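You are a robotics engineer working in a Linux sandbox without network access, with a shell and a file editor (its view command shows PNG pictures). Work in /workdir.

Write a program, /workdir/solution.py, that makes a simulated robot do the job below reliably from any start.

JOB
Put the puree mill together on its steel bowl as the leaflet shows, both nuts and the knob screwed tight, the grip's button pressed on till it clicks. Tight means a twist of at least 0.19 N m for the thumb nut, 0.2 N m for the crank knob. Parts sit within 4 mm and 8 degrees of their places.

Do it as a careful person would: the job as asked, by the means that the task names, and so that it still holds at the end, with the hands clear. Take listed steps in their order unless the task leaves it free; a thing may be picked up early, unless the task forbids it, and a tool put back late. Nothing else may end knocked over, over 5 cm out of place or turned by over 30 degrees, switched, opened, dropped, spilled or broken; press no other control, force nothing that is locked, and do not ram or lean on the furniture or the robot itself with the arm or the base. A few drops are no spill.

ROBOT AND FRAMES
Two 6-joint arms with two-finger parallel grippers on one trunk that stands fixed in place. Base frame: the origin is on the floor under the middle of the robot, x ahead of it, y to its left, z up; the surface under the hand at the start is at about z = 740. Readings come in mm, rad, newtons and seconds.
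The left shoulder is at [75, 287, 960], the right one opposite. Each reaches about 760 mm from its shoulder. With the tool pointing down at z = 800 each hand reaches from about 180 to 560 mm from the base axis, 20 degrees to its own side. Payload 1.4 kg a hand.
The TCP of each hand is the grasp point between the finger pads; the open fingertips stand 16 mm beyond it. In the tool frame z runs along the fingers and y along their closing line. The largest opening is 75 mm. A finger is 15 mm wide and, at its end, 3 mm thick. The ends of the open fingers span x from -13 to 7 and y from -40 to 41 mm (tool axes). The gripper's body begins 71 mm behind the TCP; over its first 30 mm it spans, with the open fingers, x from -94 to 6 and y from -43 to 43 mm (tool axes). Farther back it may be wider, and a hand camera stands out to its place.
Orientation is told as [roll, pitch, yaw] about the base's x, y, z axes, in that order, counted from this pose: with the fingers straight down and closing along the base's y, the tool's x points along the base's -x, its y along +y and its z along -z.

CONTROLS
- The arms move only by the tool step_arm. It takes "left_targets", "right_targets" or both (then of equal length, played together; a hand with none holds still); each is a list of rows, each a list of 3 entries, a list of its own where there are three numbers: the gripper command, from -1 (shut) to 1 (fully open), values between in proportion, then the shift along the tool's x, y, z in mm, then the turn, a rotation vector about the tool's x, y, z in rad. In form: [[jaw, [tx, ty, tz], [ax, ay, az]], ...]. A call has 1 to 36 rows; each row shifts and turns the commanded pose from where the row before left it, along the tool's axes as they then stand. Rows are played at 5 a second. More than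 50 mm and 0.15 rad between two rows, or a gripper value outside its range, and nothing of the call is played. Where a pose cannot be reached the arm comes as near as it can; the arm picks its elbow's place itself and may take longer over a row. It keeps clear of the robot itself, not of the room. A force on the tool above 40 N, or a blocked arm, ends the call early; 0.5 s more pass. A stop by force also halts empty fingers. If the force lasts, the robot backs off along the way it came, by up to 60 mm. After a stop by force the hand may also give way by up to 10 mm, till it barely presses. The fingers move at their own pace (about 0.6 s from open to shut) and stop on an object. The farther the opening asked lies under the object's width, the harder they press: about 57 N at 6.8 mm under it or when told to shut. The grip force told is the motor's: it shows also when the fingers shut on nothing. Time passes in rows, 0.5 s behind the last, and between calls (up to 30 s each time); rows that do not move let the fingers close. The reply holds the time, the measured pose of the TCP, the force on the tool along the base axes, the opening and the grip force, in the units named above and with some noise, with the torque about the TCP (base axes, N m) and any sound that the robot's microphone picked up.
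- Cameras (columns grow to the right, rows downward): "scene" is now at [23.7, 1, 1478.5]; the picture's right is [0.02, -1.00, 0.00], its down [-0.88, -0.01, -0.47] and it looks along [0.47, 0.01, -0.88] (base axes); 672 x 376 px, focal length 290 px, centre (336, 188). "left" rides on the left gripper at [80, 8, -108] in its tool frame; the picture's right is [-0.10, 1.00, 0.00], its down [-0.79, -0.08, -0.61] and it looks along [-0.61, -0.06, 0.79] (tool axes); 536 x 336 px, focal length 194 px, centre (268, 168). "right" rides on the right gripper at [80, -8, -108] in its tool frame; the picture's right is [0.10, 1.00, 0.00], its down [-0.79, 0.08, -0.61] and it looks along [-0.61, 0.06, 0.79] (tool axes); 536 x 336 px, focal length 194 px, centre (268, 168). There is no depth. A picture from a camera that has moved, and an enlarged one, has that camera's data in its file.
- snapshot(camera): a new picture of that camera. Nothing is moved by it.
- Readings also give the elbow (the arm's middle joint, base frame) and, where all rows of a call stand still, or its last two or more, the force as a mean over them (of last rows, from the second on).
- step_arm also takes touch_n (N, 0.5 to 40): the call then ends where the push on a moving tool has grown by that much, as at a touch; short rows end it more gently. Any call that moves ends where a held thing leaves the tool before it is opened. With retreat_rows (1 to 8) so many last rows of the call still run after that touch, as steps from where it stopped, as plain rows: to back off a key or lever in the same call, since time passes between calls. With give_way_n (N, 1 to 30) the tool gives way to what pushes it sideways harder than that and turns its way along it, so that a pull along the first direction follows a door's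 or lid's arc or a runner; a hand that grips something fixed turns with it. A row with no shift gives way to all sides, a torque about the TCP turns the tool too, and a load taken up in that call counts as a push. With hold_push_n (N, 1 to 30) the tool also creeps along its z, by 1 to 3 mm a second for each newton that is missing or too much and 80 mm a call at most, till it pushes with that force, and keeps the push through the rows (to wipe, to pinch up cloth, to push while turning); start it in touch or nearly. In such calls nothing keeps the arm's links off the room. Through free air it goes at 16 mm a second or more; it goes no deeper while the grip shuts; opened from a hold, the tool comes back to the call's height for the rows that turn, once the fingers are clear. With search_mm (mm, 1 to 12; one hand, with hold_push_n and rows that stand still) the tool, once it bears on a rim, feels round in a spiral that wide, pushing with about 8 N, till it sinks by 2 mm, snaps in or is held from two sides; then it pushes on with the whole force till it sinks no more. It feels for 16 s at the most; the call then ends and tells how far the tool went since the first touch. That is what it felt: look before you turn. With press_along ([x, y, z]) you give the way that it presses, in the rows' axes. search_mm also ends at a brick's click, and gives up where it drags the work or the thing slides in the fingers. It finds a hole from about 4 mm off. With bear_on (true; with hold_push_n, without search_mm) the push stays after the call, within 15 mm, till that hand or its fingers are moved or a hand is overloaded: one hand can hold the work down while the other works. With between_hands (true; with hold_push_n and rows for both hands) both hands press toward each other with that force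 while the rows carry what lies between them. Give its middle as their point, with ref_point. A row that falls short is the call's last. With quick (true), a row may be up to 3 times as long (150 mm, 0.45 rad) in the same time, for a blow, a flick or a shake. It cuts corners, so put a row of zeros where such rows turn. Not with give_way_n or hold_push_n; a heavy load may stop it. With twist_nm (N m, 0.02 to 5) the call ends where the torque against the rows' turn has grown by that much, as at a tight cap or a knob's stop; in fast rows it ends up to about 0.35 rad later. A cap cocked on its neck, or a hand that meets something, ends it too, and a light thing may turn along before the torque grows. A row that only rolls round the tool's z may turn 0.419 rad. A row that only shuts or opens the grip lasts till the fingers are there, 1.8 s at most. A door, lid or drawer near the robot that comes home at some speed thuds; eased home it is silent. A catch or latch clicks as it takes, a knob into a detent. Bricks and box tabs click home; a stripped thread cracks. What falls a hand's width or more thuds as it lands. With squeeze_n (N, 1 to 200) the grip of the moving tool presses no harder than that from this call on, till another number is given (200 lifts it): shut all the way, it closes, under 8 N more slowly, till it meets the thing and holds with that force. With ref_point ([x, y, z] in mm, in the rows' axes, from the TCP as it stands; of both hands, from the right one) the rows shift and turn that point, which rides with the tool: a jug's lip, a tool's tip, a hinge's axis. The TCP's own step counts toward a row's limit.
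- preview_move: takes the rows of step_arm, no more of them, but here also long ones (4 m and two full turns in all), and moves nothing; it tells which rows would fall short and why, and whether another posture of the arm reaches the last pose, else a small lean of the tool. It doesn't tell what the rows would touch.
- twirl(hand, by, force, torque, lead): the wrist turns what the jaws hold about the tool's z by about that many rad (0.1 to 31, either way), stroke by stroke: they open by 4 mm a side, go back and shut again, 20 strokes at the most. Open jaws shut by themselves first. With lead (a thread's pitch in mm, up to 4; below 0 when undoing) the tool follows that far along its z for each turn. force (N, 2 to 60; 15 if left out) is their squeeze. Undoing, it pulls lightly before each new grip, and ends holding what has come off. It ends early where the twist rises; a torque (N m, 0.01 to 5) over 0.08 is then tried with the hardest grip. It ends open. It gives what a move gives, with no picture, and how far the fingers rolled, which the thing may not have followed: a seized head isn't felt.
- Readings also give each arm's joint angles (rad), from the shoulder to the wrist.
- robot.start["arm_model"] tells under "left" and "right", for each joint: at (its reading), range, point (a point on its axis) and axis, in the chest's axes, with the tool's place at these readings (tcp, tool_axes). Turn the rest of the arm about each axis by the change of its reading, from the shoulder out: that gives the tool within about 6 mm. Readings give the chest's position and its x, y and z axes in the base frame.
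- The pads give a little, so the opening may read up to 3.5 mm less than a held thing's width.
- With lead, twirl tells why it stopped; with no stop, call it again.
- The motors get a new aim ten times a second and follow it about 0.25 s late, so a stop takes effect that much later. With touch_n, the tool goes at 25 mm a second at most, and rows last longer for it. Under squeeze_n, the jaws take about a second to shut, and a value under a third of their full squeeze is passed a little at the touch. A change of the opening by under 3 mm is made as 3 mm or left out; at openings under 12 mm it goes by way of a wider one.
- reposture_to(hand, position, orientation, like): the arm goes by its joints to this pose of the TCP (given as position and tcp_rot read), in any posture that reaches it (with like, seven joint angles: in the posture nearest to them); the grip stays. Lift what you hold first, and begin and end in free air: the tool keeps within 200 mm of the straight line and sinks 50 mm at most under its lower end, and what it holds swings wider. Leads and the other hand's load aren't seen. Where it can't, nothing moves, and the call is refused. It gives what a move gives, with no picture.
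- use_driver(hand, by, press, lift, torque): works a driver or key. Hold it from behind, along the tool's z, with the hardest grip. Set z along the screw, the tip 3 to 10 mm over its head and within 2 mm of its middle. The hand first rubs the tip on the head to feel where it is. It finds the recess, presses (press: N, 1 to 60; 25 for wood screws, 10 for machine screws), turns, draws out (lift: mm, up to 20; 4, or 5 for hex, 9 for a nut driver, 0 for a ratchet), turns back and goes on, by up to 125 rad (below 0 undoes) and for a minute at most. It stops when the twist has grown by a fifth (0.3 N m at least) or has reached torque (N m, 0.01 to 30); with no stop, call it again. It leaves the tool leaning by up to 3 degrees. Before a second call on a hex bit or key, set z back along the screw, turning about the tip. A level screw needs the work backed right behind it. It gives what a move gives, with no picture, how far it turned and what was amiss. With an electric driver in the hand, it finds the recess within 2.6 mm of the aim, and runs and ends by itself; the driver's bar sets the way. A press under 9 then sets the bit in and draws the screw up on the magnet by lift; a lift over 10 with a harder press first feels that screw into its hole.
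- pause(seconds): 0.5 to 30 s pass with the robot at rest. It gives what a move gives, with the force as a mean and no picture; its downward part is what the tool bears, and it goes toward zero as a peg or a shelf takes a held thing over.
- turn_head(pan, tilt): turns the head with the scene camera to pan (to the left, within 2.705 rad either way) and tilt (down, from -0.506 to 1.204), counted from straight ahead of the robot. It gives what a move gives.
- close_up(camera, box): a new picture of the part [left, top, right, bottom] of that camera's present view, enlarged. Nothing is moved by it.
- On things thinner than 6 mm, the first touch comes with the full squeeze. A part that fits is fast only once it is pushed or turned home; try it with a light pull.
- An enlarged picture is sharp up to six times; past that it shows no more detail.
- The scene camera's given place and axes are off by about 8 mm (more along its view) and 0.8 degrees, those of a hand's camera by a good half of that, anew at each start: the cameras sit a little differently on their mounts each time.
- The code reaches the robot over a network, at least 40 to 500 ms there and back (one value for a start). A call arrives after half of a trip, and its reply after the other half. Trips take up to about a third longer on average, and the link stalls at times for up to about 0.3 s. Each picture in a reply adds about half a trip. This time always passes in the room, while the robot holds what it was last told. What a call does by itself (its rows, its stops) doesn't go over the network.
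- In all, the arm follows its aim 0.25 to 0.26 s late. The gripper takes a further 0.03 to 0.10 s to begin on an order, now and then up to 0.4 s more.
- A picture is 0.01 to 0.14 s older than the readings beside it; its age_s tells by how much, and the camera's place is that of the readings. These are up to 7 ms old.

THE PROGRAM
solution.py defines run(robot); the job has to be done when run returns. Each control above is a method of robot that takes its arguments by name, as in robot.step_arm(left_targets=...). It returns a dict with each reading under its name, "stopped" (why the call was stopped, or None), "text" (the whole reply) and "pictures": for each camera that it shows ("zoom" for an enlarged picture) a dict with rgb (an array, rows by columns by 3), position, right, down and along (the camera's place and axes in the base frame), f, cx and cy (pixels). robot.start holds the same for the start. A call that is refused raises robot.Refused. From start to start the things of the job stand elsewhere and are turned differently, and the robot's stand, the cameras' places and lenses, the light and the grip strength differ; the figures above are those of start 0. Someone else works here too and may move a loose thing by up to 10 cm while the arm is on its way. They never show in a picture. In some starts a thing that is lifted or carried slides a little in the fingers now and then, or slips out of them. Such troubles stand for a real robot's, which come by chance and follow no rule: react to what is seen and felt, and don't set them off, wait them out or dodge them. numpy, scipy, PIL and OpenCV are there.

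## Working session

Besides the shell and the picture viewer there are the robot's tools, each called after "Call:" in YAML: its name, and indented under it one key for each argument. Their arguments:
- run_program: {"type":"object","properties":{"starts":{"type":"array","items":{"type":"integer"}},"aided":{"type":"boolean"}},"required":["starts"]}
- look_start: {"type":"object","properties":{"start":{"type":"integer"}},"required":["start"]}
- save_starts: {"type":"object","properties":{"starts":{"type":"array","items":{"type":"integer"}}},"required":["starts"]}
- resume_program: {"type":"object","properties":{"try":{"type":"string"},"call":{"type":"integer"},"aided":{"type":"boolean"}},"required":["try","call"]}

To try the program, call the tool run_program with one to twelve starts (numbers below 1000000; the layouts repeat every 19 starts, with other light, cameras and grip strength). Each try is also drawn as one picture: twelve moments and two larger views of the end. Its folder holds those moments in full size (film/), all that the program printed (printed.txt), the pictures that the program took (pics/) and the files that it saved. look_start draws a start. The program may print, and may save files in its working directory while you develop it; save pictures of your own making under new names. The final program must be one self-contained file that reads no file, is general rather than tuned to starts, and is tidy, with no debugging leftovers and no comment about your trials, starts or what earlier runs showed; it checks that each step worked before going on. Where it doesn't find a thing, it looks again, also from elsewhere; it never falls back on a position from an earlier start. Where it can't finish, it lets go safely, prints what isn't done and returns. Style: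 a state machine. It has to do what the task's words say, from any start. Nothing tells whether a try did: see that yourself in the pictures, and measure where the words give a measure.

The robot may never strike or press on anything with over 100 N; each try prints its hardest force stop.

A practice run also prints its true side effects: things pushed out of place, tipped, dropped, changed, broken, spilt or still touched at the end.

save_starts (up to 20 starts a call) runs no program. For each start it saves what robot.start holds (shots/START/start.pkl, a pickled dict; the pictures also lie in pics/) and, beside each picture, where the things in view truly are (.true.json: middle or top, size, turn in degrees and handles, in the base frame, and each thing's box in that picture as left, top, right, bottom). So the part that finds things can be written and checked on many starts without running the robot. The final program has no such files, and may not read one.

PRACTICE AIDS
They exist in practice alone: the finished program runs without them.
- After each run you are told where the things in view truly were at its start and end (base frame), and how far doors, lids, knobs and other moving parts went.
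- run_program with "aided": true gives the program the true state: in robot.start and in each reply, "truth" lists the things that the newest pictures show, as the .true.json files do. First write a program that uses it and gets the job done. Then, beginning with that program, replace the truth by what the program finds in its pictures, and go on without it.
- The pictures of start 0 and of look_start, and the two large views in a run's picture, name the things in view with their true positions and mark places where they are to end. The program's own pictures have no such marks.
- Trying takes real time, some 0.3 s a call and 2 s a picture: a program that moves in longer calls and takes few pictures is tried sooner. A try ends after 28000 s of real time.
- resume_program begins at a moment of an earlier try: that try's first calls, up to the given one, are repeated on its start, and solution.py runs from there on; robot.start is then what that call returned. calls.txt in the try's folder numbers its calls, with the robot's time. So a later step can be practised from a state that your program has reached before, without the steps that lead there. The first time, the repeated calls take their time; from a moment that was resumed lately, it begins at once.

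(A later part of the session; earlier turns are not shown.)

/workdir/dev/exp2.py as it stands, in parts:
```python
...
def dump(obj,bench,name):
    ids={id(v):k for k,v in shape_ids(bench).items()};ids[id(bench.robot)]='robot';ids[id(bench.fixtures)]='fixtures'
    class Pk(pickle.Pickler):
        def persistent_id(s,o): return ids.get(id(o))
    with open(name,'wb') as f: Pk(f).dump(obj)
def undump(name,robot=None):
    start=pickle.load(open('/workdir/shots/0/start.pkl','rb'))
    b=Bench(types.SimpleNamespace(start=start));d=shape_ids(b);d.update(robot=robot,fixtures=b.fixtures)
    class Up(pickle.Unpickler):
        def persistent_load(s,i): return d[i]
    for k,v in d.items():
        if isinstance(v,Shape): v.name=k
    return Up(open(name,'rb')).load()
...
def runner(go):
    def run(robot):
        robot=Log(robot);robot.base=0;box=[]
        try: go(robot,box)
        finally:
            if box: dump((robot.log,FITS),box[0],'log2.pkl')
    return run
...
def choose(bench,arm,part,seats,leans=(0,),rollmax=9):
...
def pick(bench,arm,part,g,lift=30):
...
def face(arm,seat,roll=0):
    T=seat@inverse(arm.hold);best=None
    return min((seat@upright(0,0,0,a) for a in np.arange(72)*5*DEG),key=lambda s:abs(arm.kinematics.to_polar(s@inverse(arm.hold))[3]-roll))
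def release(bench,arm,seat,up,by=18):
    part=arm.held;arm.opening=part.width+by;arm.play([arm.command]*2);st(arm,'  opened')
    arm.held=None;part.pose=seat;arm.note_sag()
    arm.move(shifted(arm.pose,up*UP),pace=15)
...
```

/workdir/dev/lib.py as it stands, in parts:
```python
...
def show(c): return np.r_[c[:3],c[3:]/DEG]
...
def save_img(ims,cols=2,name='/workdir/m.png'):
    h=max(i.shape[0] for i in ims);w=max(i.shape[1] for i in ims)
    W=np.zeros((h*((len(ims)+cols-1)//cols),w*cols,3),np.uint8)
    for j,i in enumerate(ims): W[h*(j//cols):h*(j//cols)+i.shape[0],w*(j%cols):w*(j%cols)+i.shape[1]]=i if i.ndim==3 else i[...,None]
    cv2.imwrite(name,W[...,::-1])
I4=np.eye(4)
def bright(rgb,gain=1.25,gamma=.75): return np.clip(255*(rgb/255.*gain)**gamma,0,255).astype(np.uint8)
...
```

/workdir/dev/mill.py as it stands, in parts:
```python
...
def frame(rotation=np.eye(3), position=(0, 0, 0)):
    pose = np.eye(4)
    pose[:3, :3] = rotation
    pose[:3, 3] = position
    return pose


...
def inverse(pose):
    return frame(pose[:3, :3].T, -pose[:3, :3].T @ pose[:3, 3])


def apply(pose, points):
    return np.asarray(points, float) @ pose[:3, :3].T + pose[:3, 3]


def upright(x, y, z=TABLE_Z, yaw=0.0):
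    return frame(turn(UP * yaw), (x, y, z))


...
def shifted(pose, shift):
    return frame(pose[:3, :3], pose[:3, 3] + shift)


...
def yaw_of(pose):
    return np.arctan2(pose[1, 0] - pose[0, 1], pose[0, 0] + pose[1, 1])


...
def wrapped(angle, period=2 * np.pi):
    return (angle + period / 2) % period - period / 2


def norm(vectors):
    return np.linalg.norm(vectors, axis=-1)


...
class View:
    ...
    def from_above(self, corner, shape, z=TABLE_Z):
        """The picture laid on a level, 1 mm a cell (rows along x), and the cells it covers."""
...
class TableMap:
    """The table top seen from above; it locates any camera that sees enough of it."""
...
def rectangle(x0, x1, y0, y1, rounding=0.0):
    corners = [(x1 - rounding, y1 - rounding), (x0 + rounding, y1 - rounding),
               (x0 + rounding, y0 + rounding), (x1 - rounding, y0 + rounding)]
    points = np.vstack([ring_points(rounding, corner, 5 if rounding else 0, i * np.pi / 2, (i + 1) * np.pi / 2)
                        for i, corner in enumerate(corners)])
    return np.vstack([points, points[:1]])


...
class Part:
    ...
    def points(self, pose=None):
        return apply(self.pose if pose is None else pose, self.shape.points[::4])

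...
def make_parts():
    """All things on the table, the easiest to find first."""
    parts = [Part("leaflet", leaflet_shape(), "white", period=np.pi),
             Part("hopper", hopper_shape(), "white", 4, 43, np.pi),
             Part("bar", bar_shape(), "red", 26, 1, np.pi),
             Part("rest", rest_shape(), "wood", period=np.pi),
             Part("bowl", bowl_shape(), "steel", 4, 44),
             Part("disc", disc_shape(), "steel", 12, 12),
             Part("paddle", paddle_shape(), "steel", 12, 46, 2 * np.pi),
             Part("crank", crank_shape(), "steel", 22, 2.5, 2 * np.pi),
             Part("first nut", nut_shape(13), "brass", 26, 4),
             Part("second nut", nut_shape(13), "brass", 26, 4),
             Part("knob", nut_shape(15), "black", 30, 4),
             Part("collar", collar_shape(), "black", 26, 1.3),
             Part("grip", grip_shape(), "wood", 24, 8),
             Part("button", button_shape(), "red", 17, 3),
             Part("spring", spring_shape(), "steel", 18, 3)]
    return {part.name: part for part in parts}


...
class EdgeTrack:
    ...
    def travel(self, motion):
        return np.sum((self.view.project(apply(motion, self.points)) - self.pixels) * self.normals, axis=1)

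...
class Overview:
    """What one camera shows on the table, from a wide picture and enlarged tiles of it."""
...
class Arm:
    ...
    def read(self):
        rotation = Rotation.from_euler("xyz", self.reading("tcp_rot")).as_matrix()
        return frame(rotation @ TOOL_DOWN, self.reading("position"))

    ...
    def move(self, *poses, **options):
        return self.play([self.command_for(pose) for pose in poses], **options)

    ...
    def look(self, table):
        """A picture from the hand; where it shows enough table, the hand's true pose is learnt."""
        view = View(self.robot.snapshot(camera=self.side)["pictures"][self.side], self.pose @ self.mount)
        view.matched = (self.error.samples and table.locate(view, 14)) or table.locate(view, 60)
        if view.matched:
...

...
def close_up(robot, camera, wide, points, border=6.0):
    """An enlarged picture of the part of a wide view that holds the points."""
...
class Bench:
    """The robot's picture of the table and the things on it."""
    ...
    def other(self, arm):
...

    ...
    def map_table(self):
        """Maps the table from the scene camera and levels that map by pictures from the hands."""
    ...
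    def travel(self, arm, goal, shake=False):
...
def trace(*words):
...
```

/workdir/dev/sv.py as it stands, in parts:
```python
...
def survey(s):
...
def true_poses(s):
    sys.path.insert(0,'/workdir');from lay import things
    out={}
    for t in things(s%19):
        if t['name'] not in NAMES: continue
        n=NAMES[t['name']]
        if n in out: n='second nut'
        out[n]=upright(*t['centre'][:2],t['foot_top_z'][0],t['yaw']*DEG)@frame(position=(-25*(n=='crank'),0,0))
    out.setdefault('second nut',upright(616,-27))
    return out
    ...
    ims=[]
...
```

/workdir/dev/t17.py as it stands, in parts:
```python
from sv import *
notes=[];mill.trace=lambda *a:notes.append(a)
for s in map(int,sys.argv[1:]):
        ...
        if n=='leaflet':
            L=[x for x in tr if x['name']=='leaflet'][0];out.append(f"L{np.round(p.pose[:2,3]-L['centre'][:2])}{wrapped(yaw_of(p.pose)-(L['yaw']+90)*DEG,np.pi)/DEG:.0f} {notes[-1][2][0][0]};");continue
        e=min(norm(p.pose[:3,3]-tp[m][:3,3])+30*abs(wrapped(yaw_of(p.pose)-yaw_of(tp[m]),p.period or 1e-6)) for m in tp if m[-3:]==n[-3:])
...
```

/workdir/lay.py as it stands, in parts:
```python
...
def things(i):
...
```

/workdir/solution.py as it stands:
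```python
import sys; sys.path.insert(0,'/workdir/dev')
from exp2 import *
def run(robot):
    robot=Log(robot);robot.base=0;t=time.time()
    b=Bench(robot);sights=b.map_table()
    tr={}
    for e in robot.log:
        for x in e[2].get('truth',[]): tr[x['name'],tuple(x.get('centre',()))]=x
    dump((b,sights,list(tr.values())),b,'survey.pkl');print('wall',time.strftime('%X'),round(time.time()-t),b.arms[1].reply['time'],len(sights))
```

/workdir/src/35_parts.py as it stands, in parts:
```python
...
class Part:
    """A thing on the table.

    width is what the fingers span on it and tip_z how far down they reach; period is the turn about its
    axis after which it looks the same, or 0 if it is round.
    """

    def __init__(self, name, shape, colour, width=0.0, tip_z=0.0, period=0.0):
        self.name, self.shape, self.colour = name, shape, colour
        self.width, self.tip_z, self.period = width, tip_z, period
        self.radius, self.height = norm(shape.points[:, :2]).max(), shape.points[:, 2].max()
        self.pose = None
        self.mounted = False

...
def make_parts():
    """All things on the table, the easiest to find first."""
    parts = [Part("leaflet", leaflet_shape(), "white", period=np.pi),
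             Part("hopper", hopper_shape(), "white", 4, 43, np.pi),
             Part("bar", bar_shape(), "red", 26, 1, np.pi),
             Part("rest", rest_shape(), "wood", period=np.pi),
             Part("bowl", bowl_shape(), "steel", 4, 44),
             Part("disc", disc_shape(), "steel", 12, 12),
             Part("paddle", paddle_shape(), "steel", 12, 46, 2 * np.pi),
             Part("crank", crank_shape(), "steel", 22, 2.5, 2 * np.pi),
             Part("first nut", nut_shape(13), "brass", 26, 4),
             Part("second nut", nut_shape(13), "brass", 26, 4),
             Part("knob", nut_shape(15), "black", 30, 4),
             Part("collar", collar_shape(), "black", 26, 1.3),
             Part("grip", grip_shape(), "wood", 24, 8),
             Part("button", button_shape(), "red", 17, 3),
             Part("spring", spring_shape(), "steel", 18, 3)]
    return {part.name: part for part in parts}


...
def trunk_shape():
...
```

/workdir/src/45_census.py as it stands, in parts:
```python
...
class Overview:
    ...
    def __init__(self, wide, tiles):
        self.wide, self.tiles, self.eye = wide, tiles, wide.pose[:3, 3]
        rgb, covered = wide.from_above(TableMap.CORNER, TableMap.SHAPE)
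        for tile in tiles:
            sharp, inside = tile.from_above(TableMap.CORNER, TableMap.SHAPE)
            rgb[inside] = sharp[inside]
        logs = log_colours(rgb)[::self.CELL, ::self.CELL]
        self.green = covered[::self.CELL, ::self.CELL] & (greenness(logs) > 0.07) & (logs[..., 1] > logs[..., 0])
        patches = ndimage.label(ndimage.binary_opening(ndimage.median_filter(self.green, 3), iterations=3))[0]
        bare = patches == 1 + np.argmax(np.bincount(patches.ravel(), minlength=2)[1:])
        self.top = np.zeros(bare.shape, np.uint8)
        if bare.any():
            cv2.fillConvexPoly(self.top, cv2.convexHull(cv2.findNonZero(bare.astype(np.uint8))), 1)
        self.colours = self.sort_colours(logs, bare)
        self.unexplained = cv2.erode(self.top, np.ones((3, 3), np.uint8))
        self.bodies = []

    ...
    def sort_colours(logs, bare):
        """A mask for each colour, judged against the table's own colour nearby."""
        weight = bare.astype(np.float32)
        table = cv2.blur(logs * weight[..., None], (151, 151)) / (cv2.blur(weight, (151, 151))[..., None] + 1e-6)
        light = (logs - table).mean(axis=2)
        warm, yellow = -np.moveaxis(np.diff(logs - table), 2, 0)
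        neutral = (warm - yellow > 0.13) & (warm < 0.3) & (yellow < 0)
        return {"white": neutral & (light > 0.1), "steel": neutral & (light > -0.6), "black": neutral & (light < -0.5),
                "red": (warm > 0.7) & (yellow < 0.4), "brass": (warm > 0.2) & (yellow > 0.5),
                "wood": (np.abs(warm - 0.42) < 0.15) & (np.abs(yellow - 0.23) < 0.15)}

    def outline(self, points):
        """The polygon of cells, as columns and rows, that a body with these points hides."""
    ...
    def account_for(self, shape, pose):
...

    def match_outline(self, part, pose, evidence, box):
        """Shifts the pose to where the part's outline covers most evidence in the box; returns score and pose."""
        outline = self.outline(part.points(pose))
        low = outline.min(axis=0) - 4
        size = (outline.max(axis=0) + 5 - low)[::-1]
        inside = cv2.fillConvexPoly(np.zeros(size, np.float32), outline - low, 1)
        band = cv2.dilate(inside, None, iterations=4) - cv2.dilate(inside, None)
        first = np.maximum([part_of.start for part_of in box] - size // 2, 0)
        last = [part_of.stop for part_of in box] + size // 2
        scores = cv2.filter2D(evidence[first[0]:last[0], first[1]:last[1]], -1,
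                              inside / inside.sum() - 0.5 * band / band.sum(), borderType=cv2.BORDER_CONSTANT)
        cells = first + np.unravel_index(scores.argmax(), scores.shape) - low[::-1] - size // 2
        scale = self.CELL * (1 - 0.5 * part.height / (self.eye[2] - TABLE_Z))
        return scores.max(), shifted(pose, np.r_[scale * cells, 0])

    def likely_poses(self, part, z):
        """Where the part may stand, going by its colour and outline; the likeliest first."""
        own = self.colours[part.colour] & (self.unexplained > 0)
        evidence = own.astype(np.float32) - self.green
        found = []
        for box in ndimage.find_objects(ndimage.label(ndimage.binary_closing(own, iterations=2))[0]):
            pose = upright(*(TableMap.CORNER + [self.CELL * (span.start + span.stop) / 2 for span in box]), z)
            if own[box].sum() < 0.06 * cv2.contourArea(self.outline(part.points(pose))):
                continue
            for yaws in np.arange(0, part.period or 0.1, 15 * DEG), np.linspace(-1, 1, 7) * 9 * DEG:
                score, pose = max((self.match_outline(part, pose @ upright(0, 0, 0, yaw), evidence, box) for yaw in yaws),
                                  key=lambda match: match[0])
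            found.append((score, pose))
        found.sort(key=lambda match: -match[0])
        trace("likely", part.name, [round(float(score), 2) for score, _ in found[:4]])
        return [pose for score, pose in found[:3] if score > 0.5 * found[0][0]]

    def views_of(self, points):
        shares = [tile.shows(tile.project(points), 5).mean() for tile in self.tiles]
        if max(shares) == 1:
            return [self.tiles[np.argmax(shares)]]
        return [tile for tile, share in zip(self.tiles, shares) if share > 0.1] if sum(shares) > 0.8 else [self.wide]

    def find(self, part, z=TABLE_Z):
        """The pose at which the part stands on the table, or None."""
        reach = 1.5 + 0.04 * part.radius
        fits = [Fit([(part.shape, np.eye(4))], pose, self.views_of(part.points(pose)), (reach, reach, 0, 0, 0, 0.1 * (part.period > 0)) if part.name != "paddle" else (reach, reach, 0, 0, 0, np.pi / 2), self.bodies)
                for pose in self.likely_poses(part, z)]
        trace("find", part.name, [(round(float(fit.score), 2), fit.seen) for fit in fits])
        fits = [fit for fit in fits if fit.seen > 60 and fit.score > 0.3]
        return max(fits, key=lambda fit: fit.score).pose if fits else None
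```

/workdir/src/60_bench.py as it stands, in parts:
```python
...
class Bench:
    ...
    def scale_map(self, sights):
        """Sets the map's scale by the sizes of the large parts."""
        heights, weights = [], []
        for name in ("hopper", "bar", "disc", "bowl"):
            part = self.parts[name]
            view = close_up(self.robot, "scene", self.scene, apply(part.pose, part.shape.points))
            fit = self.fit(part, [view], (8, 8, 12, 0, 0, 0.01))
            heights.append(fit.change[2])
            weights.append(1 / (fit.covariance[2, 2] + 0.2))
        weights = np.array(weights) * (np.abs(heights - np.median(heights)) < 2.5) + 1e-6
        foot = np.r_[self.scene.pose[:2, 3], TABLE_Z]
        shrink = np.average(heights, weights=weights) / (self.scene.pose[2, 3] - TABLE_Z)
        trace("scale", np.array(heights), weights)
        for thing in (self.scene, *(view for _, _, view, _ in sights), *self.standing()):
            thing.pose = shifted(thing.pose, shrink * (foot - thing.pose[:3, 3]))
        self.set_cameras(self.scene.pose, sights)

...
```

```bash
cd /workdir; python3 - <<'EOF'
p='/workdir/src/45_census.py';s=open(p).read()
a=s.index('        found.sort(key');b=s.index('    def views_of')
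s=s[:a]+'''        found.sort(key=lambda match: -match[0])
        poses = []
        for score, pose in found:
            if score > 0.5 * found[0][0] and all(norm(pose[:2, 3] - other[:2, 3]) > part.radius for other in poses):
                poses.append(pose)
        trace("likely", part.name, [round(float(score), 2) for score, _ in found[:4]])
        return poses[:3]

'''+s[b:]
a=s.index('        reach = 1.5')
s=s[:a]+'''        middle = frame(position=(-24 if part.name == "crank" else 0, 0, 0))
        reach = 1.5 + 0.04 * part.radius
        spread = (reach, reach, 0, 0, 0, part.period * (0.25 if part.period > np.pi else 0.03))
        fits = [Fit([(part.shape, middle)], pose @ inverse(middle), self.views_of(part.points(pose)), spread, self.bodies)
                for pose in self.likely_poses(part, z)]
        trace("find", part.name, [(round(float(fit.score), 2), fit.seen) for fit in fits])
        fits = [fit for fit in fits if fit.seen > 60 and fit.score > 0.3]
        return max(fits, key=lambda fit: fit.score).pose @ middle if fits else None


'''
open(p,'w').write(s)
p='/workdir/dev/t17.py';s=open(p).read()
s=s.replace("L=[x for x in tr if x['name']=='leaflet'][0]","L=([x for x in tr+things(s%19) if x['name']=='leaflet']+[dict(centre=[0,0,0],yaw=0)])[0]").replace("notes=[];","sys.path.insert(0,'/workdir');from lay import things\nnotes=[];")
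open(p,'w').write(s)
EOF
cd dev; (python3 t17.py $(seq 20 29) > a.txt 2>&1 & python3 t17.py $(seq 30 38) > b.txt 2>&1; wait); cat a.txt b.txt
```

```text
20 6 L[33. -5.]-1 0.75;
21 6 L[27.  5.]-0 0.78;
22 5 L[ 852. -109.]-90 0.82;
23 7 L[822.   1.]-84 0.8; MISS bowl [.78,.35,.27,.24][.17]; paddle e12.0 [1.18,1.0,.02,.02][.3,.12];
24 5 L[33.  7.]1 0.8;
25 5 L[857.  28.]90 0.73;
26 6 L[19. 14.]1 0.66; hopper e3.2 [.69,.46][.45,.13]; bowl e2.4 [.88,.37,.35,.12][.33]; disc e2.2 [1.34,.83,.15][.42,.26];
27 7 L[36. -4.]4 0.54; hopper e3.6 [.69,.37,.29][.46,.14]; MISS bowl [.75,.35,.23,.15][.18]; disc e1.8 [1.33,.97,.88,.19][.53,.17,.25];
28 4 L[ 17. -12.]-1 0.68; hopper e2.0 [.77,.28][.46]; bowl e3.4 [.84,.28,.15,-.02][.31];
29 6 L[24. -1.]-1 0.8;
30 5 L[ 31. -10.]-0 0.78;
31 6 L[34. 15.]1 0.75;
32 9 L[ 845. -181.]-89 0.84; MISS spring [1.01,.94,.9,.79][.2,.15,.18];
33 5 L[820.  26.]-89 0.82;
34 5 L[825.  20.]78 0.63;
35 7 MISS leaflet [.35,.25][.27];
36 6 L[31. -3.]-0 0.77;
37 5 L[837.  85.]-88 0.67; bowl e3.5 [.63,.4,.34,.21][.36,.14,.13]; disc e1.7 [1.34,1.01,.33][.51,.45];
38 5 L[26. -1.]1 0.79;
```

```bash
cd /workdir/dev; cat t16.py t15.py | cut -c1-260; cat > t18.py <<'EOF'
from sv import *
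ims=[]
for s in map(int,sys.argv[1:]):
    b,sights,tr=survey(s);o=Overview(b.scene,b.tiles)
    rgb,_=b.scene.from_above(TableMap.CORNER,TableMap.SHAPE)
    for t in b.tiles:
        sh,i=t.from_above(TableMap.CORNER,TableMap.SHAPE);rgb[i]=sh[i]
    im=bright(rgb[::2,::2]);m=np.dstack([o.colours['steel']*255,o.green*120+o.top*40,o.colours['white']*255]).astype(np.uint8)
    ims+=[x[::-1,::-1][:440,100:800] for x in(im,m)]
save_img(ims,2)
EOF
python3 t18.py 23 32 35
```

```text
from sv import *
ims=[]
for s in(30,31,21):
    b,sights,tr=survey(s);t=[x for x in tr if x['name']=='leaflet'][0];tp=pickle.load(open(f'tp{s}.pkl','rb'));d=tp['bar'][:3,3]-true_poses(s)['bar'][:3,3]
    if s==30: print(t)
    T=upright(*(np.array(t['centre'][:2])+d[:2]),740,(t['yaw']+90)*DEG)@frame(position=(-96,0,0))
    sh=Shape().prism([(0,0),(134,265),(190,0)],-210,210,axes=(0,2,1)).edge([(0,-210,1),(0,210,1),(134,210,265),(134,-210,265),(0,-210,1)])
    f=Fit([(sh,I4)],T,[b.scene],(8,5,0,0,.06,.01));print(show(f.change),f.score)
    ims.append(overlay(b.scene,[(sh,f.pose)],size=(400,330)))
b,sights,tr=survey(31)
ims+=[cv2.resize(bright(t.rgb),(400,224)) for t in b.tiles[2::-1]]
save_img(ims,3)
from sv import *
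start=pickle.load(open('/workdir/shots/0/start.pkl','rb'));b=Bench(types.SimpleNamespace(start=start));L,R=b.arms;p=b.parts
print(L.kinematics.base,L.kinematics.limits.T,L.kinematics.lengths,L.kinematics.wrist_in_tool)
def gap(A,TA,oa,B,TB,ob):
    a=A.balls(TA,oa);c=B.balls(TB,ob)
    g=np.min(cdist(a[:,:3],c[:,:3])-a[:,3:]-c[:,3])
    return g
rolls=np.arange(-1.9,1.91,.1)
for S in((320,0),(340,-60),(385,-70),(330,-110)):
    print(S)
    for n,z in(('bowl',0),('hopper',60),('bar',126)): p[n].pose=upright(*S,740+z,np.pi/2)
    for dy in(-30,0,30):
        th=bearing(L.kinematics.base[:2]-S)+dy*DEG;C=upright(*S,740+138,th);out=[]
        for lean in(45,60,70,80,90):
            G=C@tool_pose((46,0,5),np.pi,lean*DEG)@frame(position=(0,0,-16))
            sl=L.slack(G)
            if sl<0: out.append(f'{lean}: --');continue
            aw=bearing(np.array(S)-R.kinematics.base[:2])
            g=[gap(R,tool_pose((*S,740+170),aw+r),44,L,G,22) for r in rolls]
            out.append(f'{lean}: s{sl:.1f} r{b.room(L.balls(G,22),[p[n] for n in("bowl","hopper","bar")]):.0f} '+''.join('#' if x<0 else '+' if x<6 else '-' if x<12 else '.' for x in g[::2]))
        print('  ',dy,' | '.join(out))
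```

View /workdir/m.png

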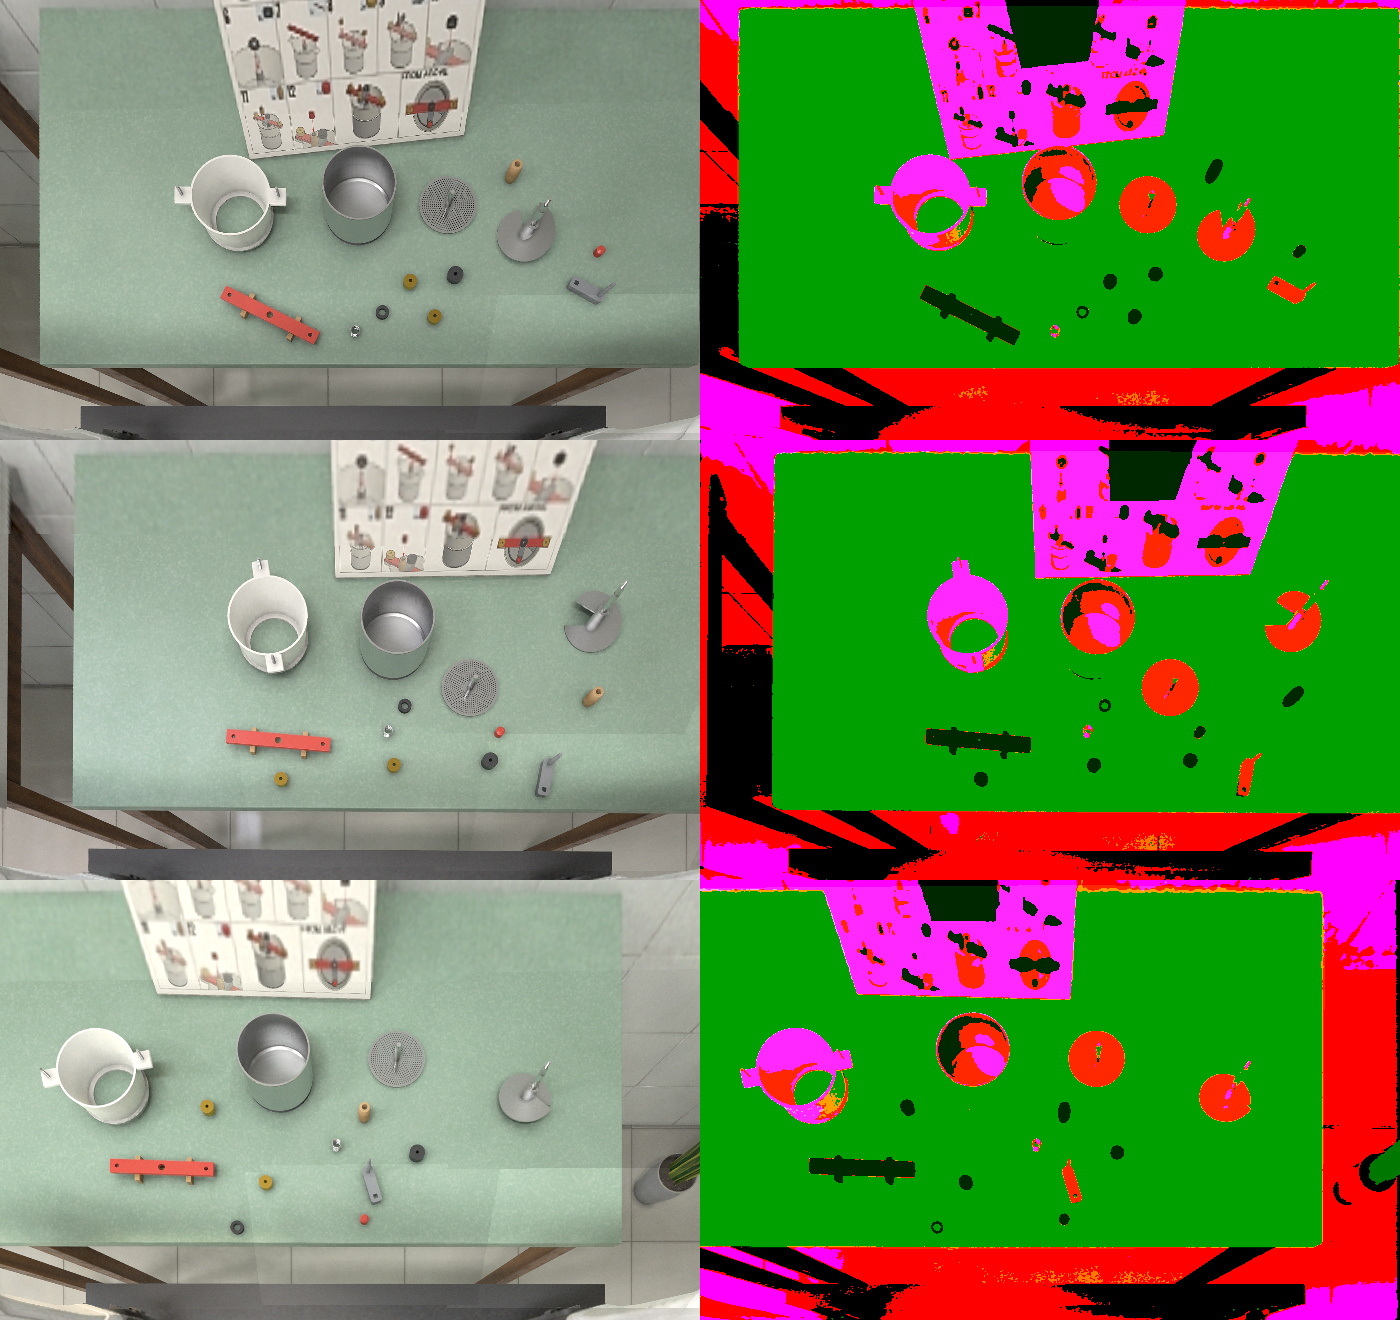

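```bash
cd /workdir; python3 - <<'EOF'
p='/workdir/src/45_census.py';s=open(p).read()
s=s.replace("np.ones((3, 3), np.uint8))\n        self.bodies","np.ones((11, 11), np.uint8))\n        self.bodies")
s=s.replace('''        weight = bare.astype(np.float32)
        table = cv2.blur(logs * weight[..., None], (151, 151)) / (cv2.blur(weight, (151, 151))[..., None] + 1e-6)
''','''        sums = np.dstack([logs, np.ones(bare.shape, np.float32)]) * bare[..., None]
        sums = cv2.blur(sums, (91, 91)) + 0.05 * cv2.blur(sums, (401, 401))
        table = sums[..., :3] / (sums[..., 3:] + 1e-9)
''')
s=s.replace("self.outline(part.points(pose))","self.outline(apply(pose, part.face))")
s=s.replace("scale = self.CELL * (1 - 0.5 * part.height / (self.eye[2] - TABLE_Z))","scale = self.CELL * (1 - part.face[:, 2].min() / (self.eye[2] - TABLE_Z))")
open(p,'w').write(s)
p='/workdir/src/35_parts.py';s=open(p).read()
s=s.replace('''    axis after which it looks the same, or 0 if it is round.
''','''    axis after which it looks the same, or 0 if it is round.  It shows its colour between the heights given
    as face; upright steel only mirrors the table.
''')
s=s.replace("period=0.0):","period=0.0, face=(0, np.inf)):")
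s=s.replace("        self.pose = None\n","        self.face = shape.points[(shape.points[:, 2] >= face[0]) & (shape.points[:, 2] <= face[1])]\n        self.pose = None\n")
s=s.replace('"steel", 4, 44)','"steel", 4, 44, face=(70, 80))').replace('"steel", 12, 46, 2 * np.pi)','"steel", 12, 46, 2 * np.pi, (0, 27))').replace('2.5, 2 * np.pi)','2.5, 2 * np.pi, (0, 13))')
open(p,'w').write(s)
p='/workdir/src/60_bench.py';s=open(p).read()
s=s.replace('''        for name in ("hopper", "bar", "disc", "bowl"):
            part = self.parts[name]
            view = close_up(self.robot, "scene", self.scene, apply(part.pose, part.shape.points))
            fit = self.fit(part, [view], (8, 8, 12, 0, 0, 0.01))
''','''        overview = Overview(self.scene, self.tiles)
        for name in ("hopper", "bar", "disc", "bowl"):
            part = self.parts[name]
            if part.pose is None:
                continue
            fit = self.fit(part, overview.views_of(part.points()), (8, 8, 12, 0, 0, 0.01))
''')
open(p,'w').write(s)
EOF
cat > dev/t17.py <<'EOF'
from sv import *
sys.path.insert(0,'/workdir');from lay import things
notes=[];mill.trace=lambda *a:notes.append(a)
for s in map(int,sys.argv[1:]):
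  b,sights,tr=survey(s);t=time.time();tp=true_poses(s);b.fixtures=[(trunk_shape(),I4)]
  for rnd in (0,1):
    o=Overview(b.scene,b.tiles);out=[];b.parts=parts=make_parts();o.account_for(trunk_shape(),I4);I={}
    for n,p in parts.items():
        if rnd==0 and n=='paddle': break
        p.pose=shifted(parts['bar'].pose,-14*UP) if n=='rest' else o.find(p,740+14*(n=='bar'))
        I[n]=f'{notes[-2][2]}{[x[0] for x in notes[-1][2]]}'.replace('0.','.').replace(' ',''),sorted([x[0] for x in notes[-1][2]]+[0])
        if p.pose is None: out.append(f'MISS {n} {I[n][0]};');continue
        o.account_for(*p.body)
    if rnd==0: b.scale_map(sights);h=notes[-1][1];miss=out
  d=np.median([parts[n].pose[:3,3]-tp[n][:3,3] for n in tp if parts[n].pose is not None],axis=0)
  A=np.array([[*tp[n][:2,3],1] for n in tp if parts[n].pose is not None and 'nut' not in n]);B=np.array([parts[n].pose[:2,3] for n in tp if parts[n].pose is not None and 'nut' not in n])
  M,_=cv2.estimateAffinePartial2D(A[:,:2].copy(),B)
  for n in tp:
        p=parts[n]
        if p.pose is None or n=='rest': continue
        e=min(norm(p.pose[:2,3]-M@np.r_[tp[m][:2,3],1])+20*abs(wrapped(yaw_of(p.pose)-yaw_of(tp[m])-M[1,0],p.period or 1e-6)) for m in tp if m[-3:]==n[-3:])
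        sc=I[n][1]
        if e>1.5 or sc[-1]<.42 or sc[-1]-sc[-2]<.15 and 'nut' not in n: out.append(f'{n} e{e:.1f} {I[n][0]};')
  print(s,round(time.time()-t),np.round(h),f'{100*(np.hypot(*M[0,:2])-1):.2f}%',*miss,I['leaflet'][1][-1],*out)
  dump((b,sights,M),b,f'found{s}.pkl')
EOF
cd dev; (python3 t17.py $(seq 20 29) > a.txt 2>&1 & python3 t17.py $(seq 30 38) > b.txt 2>&1; wait); cat a.txt b.txt
```

```text
20 9 [-3. -5. -4. -6.] -0.06% 0.83 paddle e5.2 [1.29,.09,-.04][.4];
21 10 [-3. -4. -3. -4.] 0.14% 0.83
22 9 [ 1. -1. -0. -1.] 0.20% 0.82
23 9 [13. 12. 12. 12.] 0.02% 0.78
24 9 [13. 11. 12. 11.] -0.03% 0.78
25 9 [-4. -5. -4. -5.] 0.01% 0.82 crank e1.5 [1.01,.14][.74];
26 11 [-15. -15. -15.] -0.05% MISS bowl [1.24,.59,.45,.12][.3]; 0.83
27 11 [-14. -14. -15. -15.] 0.22% 0.71
28 9 [-10.  -9. -10. -12.] 0.16% 0.8
29 14 [ 2.  2. -0.  0.] 0.10% 0.79
30 11 [ 0.  1.  2. -0.] 0.15% 0.78
31 11 [-3. -2.  1. -3.] 0.34% 0.79
32 13 [ 9.  8. 10.  9.] 0.22% MISS leaflet [.5,.24][.22]; 0.84
33 9 [3. 1. 5. 2.] 0.20% 0.79 paddle e0.8 [1.13,.11][.4];
34 10 [-12. -12. -13. -13.] 0.13% 0.84
35 11 [7. 5. 4. 4.] 0.06% MISS leaflet [.37,.26][.27]; 0.27 MISS leaflet [.37,.26][.27];
36 10 [-2. -3. -2. -3.] 0.20% 0.8
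37 10 [-14. -14. -13. -15.] 0.11% 0.82
38 9 [-2. -2.  1. -1.] 0.39% 0.81 hopper e2.1 [.78,.45][.75,.11];
```

```bash
cd /workdir/dev; cat > t19.py <<'EOF'
from sv import *
mill.trace=lambda *a:0
for s in (35,32,20):
    b,sights,tr=survey(s);o=Overview(b.scene,b.tiles);p=make_parts()['leaflet']
    for T in o.likely_poses(p,740):
        f=Fit([(p.shape,I4)],T,[b.scene],(30,30,0,0,0,.1));print(s,T[:2,3],yaw_of(T)/DEG,show(f.change),f.score,len(o.views_of(p.points(T))),o.views_of(p.points(T))[0] is o.wide)
EOF
python3 t19.py
```

```text
35 [753.16 122.11] 39.0 [21.43 -6.84  0.    0.   -0.    0.3 ] 0.27151525608378846 1 True
32 [ 743.14 -175.06] 26.999999999999996 [ 60.96 -42.29   0.     0.    -0.    -6.75] 0.31720448902081383 1 True
20 [804.    23.01] 2.9999999999999987 [-1.25 -0.49 -0.   -0.    0.   -0.62] 0.7532730908288189 1 True
```

```bash
cd /workdir; python3 - <<'EOF'
p='/workdir/src/45_census.py';s=open(p).read()
s=s.replace("evidence, box):","evidence, box, area):").replace("inside / inside.sum() - 0.5","inside / area - 0.5").replace("evidence, box) for yaw in yaws),\n                                  key","evidence, box, area)\n                                   for yaw in yaws), key")
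s=s.replace('''            if own[box].sum() < 0.06 * cv2.contourArea(self.outline(apply(pose, part.face))):
''','''            area = cv2.contourArea(self.outline(apply(pose, part.face))) + 20
            if own[box].sum() < 0.06 * area:
''').replace("part_of","span")
open(p,'w').write(s)
EOF
cd dev; (python3 t17.py $(seq 20 29) > a.txt 2>&1 & python3 t17.py $(seq 30 38) > b.txt 2>&1; wait); cat a.txt b.txt | sed 's/\[[^]]*\] //'
```

```text
20 9 -0.03% 0.83
21 11 0.14% 0.83
22 9 0.20% 0.82
23 10 0.02% 0.78
24 9 -0.03% 0.78
25 9 0.01% 0.82 crank e1.5 [1.14,.14][.74];
26 12 -0.05% MISS bowl [1.26,.59,.45,.11][.3]; 0.82
27 11 0.22% 0.71
28 9 0.16% 0.8
29 15 0.10% 0.79
30 12 0.15% 0.78
31 11 0.34% 0.79
32 14 0.22% 0.84
33 9 0.20% 0.79 paddle e0.8 [1.13,.11][.4];
34 10 0.13% 0.84
35 12 0.06% MISS leaflet [.36,.29][.23]; 0.27 MISS leaflet [.35,.28][.27];
36 11 0.20% 0.8
37 10 0.11% 0.82
38 10 0.39% 0.81 hopper e2.1 [.77,.45][.75,.11];
```

```bash
cd /workdir; sed -i 's/evidence = own.astype(np.float32) - self.green/evidence = np.pad(own.astype(np.float32) - self.green, (0, 150))/' src/45_census.py; cd dev; (python3 t17.py 35 32 > a.txt 2>&1 & python3 t17.py 27 34 > b.txt 2>&1; wait); cat a.txt b.txt | sed 's/\[[^]]*\] //'; cat exp.py | head -20; python3 - <<'EOF'
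from sv import *
ims=[]
for s in range(20,39):
    b,sights,M=undump(f'found{s}.pkl')
    o=Overview(b.scene,b.tiles)
    im=np.full((380,640,3),255,np.uint8);im[o.top[:380,130:770]>0]=(215,240,215)
    P=lambda p:(int((p[1]+640)/2),int(p[0]/2))
    for sg in(1,-1):
        for r in(200,480,600): cv2.circle(im,P((60,300*sg)),r//2,(170,170,170),1)
    cv2.rectangle(im,P((0,-435)),P((163,435)),(90,90,90),-1)
    for n,p in b.parts.items():
        if p.pose is None: continue
        h=cv2.convexHull(np.array([P(q) for q in apply(p.pose,p.shape.points)],np.int32))
        c={'hopper':(255,255,255),'bar':(255,0,0),'first nut':(230,170,0),'second nut':(230,170,0),'knob':(0,0,0),'spring':(0,0,255),'button':(255,0,0),'grip':(160,90,40),'paddle':(0,160,160),'disc':(200,0,200),'collar':(0,120,0)}.get(n,(140,140,140))
        cv2.fillConvexPoly(im,h,c);cv2.polylines(im,[h],True,(0,0,0))
    im=cv2.resize(im[::-1,::-1],None,fx=.6,fy=.6,interpolation=cv2.INTER_AREA);cv2.putText(im,f'{s} ({s%19})',(3,14),0,.5,(0,0,0));cv2.rectangle(im,(0,0),im.shape[1::-1],(0,0,0));ims.append(im)
save_img(ims,4)
EOF
```

```text
35 10 0.06% 0.84
32 15 0.22% 0.84
27 14 0.22% 0.71
34 11 0.13% 0.84
from lib import *
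def park_pose(h): sg=SIDES[h]; return tool_pose([120,sg*530,1000],sg*70*DEG)
def setup(robot):
    arms={h:Arm(robot,h) for h in SIDES}
    for h,a in arms.items(): a.move(tool_pose([260,SIDES[h]*400,1000]),park_pose(h))
    robot.turn_head(pan=0,tilt=1.05)
    wide=View(robot.snapshot(camera='scene')['pictures']['scene'])
    tiles=[close_up(robot,'scene',wide,[[x+a,y+b,740] for a in(0,300) for b in (0,460)],2) for x in (150,450) for y in(-690,-230,230)]
    table=TableMap(tiles)
    seen=[]
    for h,a in arms.items():
        for y,yaw in((420,10),(200,-20)):
            a.move(tool_pose([380,SIDES[h]*y,930],SIDES[h]*yaw*DEG))
            v=a.look(table); seen.append((a,a.read,v,v.matched[0],wide.project(v.matched[1])))
        a.move(tool_pose([260,SIDES[h]*400,1000]))
    def res(x):
        T=nudged(wide.pose,np.r_[0,0,0,x[:2],0])
        return np.concatenate([(v.project(wide.on_level(us,pose=T),nudged(v.pose,x[2+6*i:8+6*i]))-uv).ravel() for i,(a,rd,v,uv,us) in enumerate(seen)])
    x=least_squares(res,np.zeros(2+6*len(seen)),x_scale='jac').x
    print('scene tilt',x[:2]/DEG)
```

View /workdir/m.png

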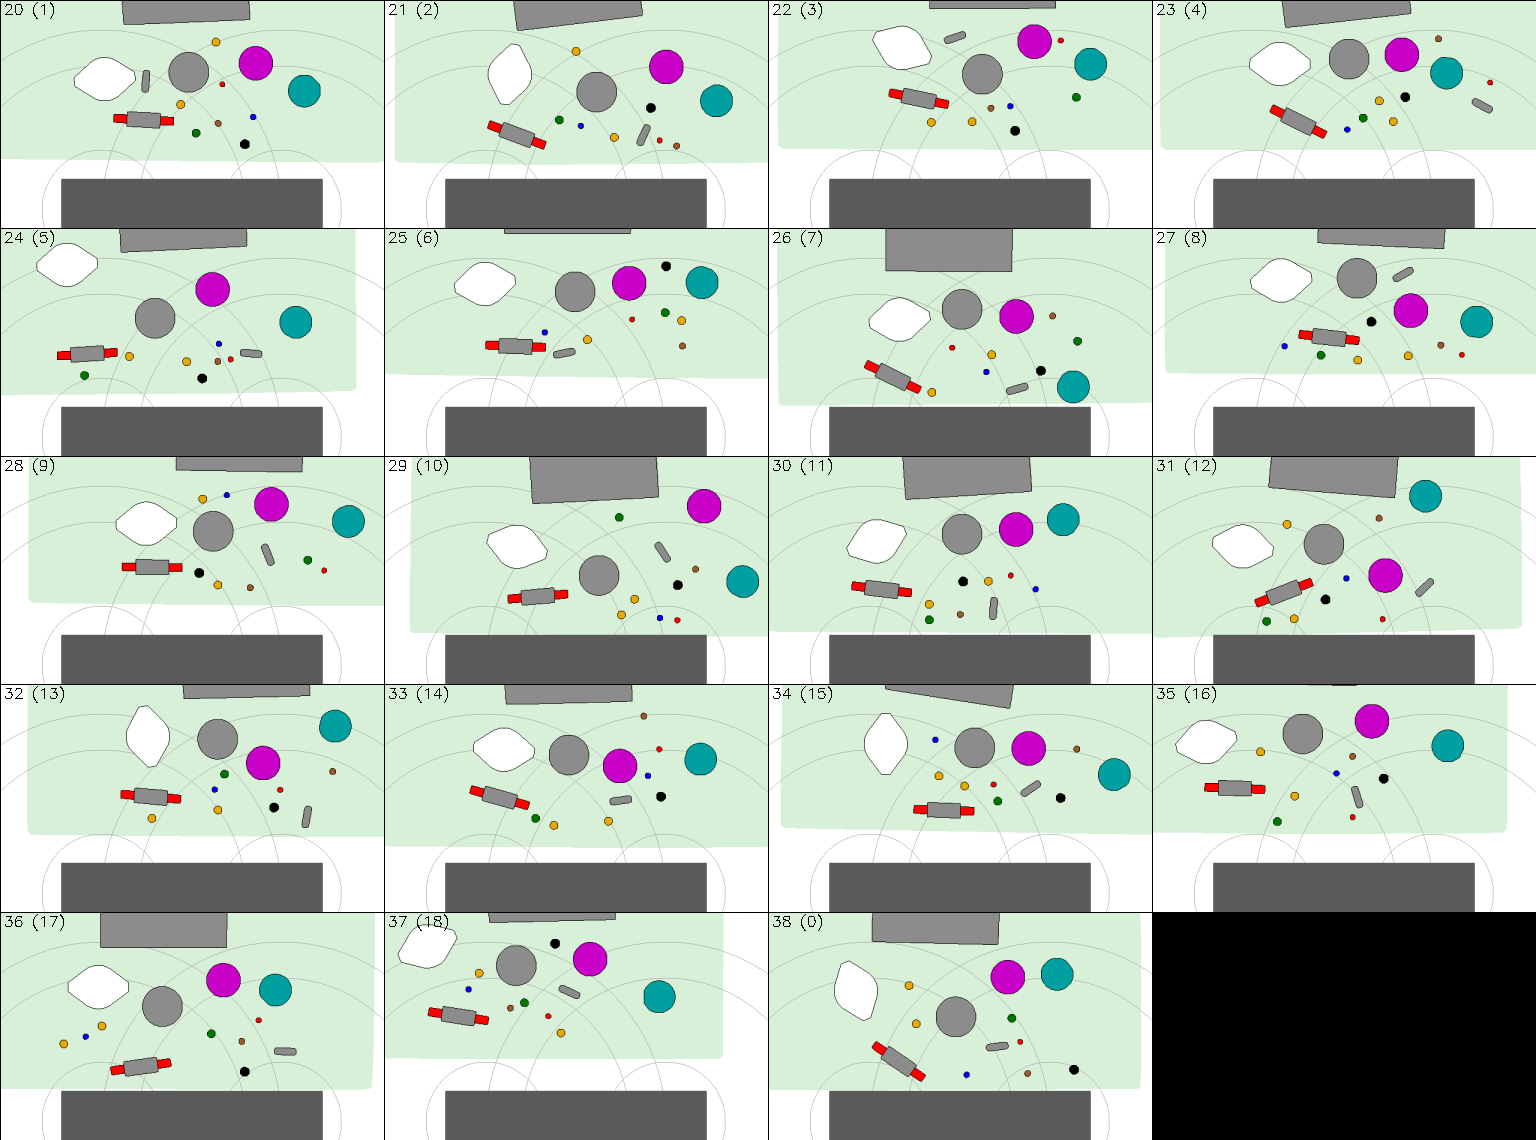

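```bash
cd /workdir; ls runs/006_start0 runs/007_start0 runs/026_start38; grep -ril "side effect" runs/00[5-8]_* | head; for r in 005 006 007; do echo == $r; grep -n "bowl" runs/${r}_start0/solution.py | cut -c1-250; done
```

```text
runs/006_start0:
calls.txt
ck_map.pkl
film
film.png
log2.pkl
pics
printed.txt
solution.py

runs/007_start0:
calls.txt
ck_bowl.pkl
ck_disc.pkl
ck_hopper.pkl
ck_map.pkl
film
film.png
log2.pkl
pics
printed.txt
solution.py

runs/026_start38:
calls.txt
film
film.png
pics
printed.txt
solution.py
survey.pkl
== 005
37:    # bowl
== 006
7:    part=p['bowl'];S=upright(355,10)
13:    checkpoint(b,'bowl')
17:    seat=hover(b,L,seat,35,p['bowl'],S[:3,3]+60*UP,120);T=seat@inverse(L.hold)
== 007
7:    part=p['bowl'];S=upright(355,10)
13:    checkpoint(b,'bowl')
17:    seat=hover(b,L,seat,35,p['bowl'],S[:3,3]+60*UP,120);T=seat@inverse(L.hold)
```

```bash
cd /workdir; cat > solution.py <<'EOF'
import sys; sys.path.insert(0,'/workdir/dev')
from exp2 import *
def go(robot,box):
    mill.trace=lambda *a:0
    b=Bench(robot);box.append(b);sights=b.map_table();L,R=b.arms
    for rnd in (0,1):
        o=Overview(b.scene,b.tiles);o.account_for(trunk_shape(),I4)
        for n,p in b.parts.items():
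            if rnd==0 and n=='paddle': break
            p.pose=shifted(b.parts['bar'].pose,-14*UP) if n=='rest' else o.find(p,740+14*(n=='bar'))
            if p.pose is not None: o.account_for(*p.body)
        if rnd==0: b.scale_map(sights)
    part=b.parts['bowl'];print(part.pose[:3,3]);S=upright(440,135)
    g,seat=choose(b,L,part,[S@upright(0,0,0,a) for a in ALL_ROUND[::2]],(12,24,36));pick(b,L,part,g)
    T=seat@g;b.travel(L,shifted(T,20*UP));L.look(b.table);L.move(shifted(T,-6*UP),pace=4);release(b,L,seat,60,20)
run=runner(go)
EOF
```

```text
(no output)
```

Call:
run_program:
  starts: [23]
  aided: true

```text
start 23: the program crashed; ended at 69 s after 32 calls; force stops 0; side effects: mill bowl is still touched; picture: runs/027_start23/film.png
truly, at the start (base frame, mm): mill bowl middle [567.0, -27.0, 777.0], turned -110.0 degrees; mill hopper middle [551.0, 203.0, 782.0], turned 89.0 degrees; sieve disc middle [581.0, -203.0, 757.0], turned -92.0 degrees; mill paddle middle [520.0, -352.0, 788.0], turned 8.0 degrees; mill spring middle [331.0, -21.0, 747.0], turned 127.0 degrees; thrust collar middle [370.0, -74.0, 743.0], turned -141.0 degrees; cross bar middle [358.0, 142.0, 757.0], turned -116.0 degrees; mill crank middle [412.0, -471.0, 767.0], turned -119.0 degrees; wooden grip middle [634.0, -325.0, 757.0], turned -91.0 degrees; thumb nut middle [359.0, -175.0, 747.0], turned 133.0 degrees; thumb nut middle [427.0, -127.0, 747.0], turned -128.0 degrees; crank knob middle [440.0, -215.0, 747.0], turned -134.0 degrees; grip button middle [488.0, -498.0, 747.0], turned -164.0 degrees; bar rest middle [358.0, 142.0, 747.0], turned -116.0 degrees
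truly, at the end (base frame, mm): mill bowl middle [549.0, -21.0, 783.0], turned -111.0 degrees; mill hopper middle [551.0, 203.0, 782.0], turned 89.0 degrees; sieve disc middle [581.0, -203.0, 757.0], turned -92.0 degrees; mill paddle middle [520.0, -352.0, 788.0], turned 8.0 degrees; mill spring middle [331.0, -21.0, 747.0], turned 127.0 degrees; thrust collar middle [370.0, -74.0, 743.0], turned -141.0 degrees; cross bar middle [358.0, 142.0, 757.0], turned -116.0 degrees; mill crank middle [412.0, -471.0, 767.0], turned -119.0 degrees; wooden grip middle [634.0, -325.0, 757.0], turned -91.0 degrees; thumb nut middle [359.0, -175.0, 747.0], turned 133.0 degrees; thumb nut middle [427.0, -127.0, 747.0], turned -128.0 degrees; crank knob middle [440.0, -215.0, 747.0], turned -134.0 degrees; grip button middle [488.0, -498.0, 747.0], turned -164.0 degrees; bar rest middle [358.0, 142.0, 747.0], turned -116.0 degrees; leaflet middle [787.0, -14.0, 873.0], turned -84.0 degrees
[562.93 -17.94 740.  ]
choose bowl 14.1 [560.93  -0.66 798.62  -0.44   0.    -0.42   0.  ]
pick bowl fit 38 [-0.01 -0.1   0.   -0.   -0.   -0.  ] 0.55
  settle grasp [ 0.67 -0.73 -1.05  0.03  0.04  0.04] sag [ 0.7  -0.27 -0.13 -0.07  0.    0.18] 236
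  closed l 58.8 true [502.88 -43.65 795.42] read-cmd [-0.5   0.23 -2.33  0.07  0.12  0.38] F [-1.2  1.  -1.3] T [-0.07  0.07 -0.03] g 4.3 52.4
  lifted l 63.8 true [488.1  -35.85 804.88] read-cmd [-14.51   7.51 -25.19   2.18   4.23   0.16] F [-1.7  1.3 -4.3] T [-0.11  0.19  0.01] g 4.3 51.9
Traceback (most recent call last):
  File "/workdir/dev/exp2.py", line 53, in run
    try: go(robot,box)
         ~~^^^^^^^^^^^
  File "solution.py", line 15, in go
    T=seat@g;b.travel(L,shifted(T,20*UP));L.look(b.table);L.move(shifted(T,-6*UP),pace=4);release(b,L,seat,60,20)
             ~~~~~~~~^^^^^^^^^^^^^^^^^^^^
  File "/workdir/dev/mill.py", line 1262, in travel
    raise Setback(f"the {arm.side} arm finds no free way")
mill.Setback: the left arm finds no free way

During handling of the above exception, another exception occurred:

Traceback (most recent call last):
  File "/workdir/dev/exp2.py", line 55, in run
    if box: dump((robot.log,FITS),box[0],'log2.pkl')
            ~~~~^^^^^^^^^^^^^^^^^^^^^^^^^^^^^^^^^^^^
  File "/workdir/dev/exp2.py", line 21, in dump
    with open(name,'wb') as f: Pk(f).dump(obj)
                               ~~~~~~~~~~^^^^^
AttributeError: Can't get local object 'Shape.prism.<locals>.distance'
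```

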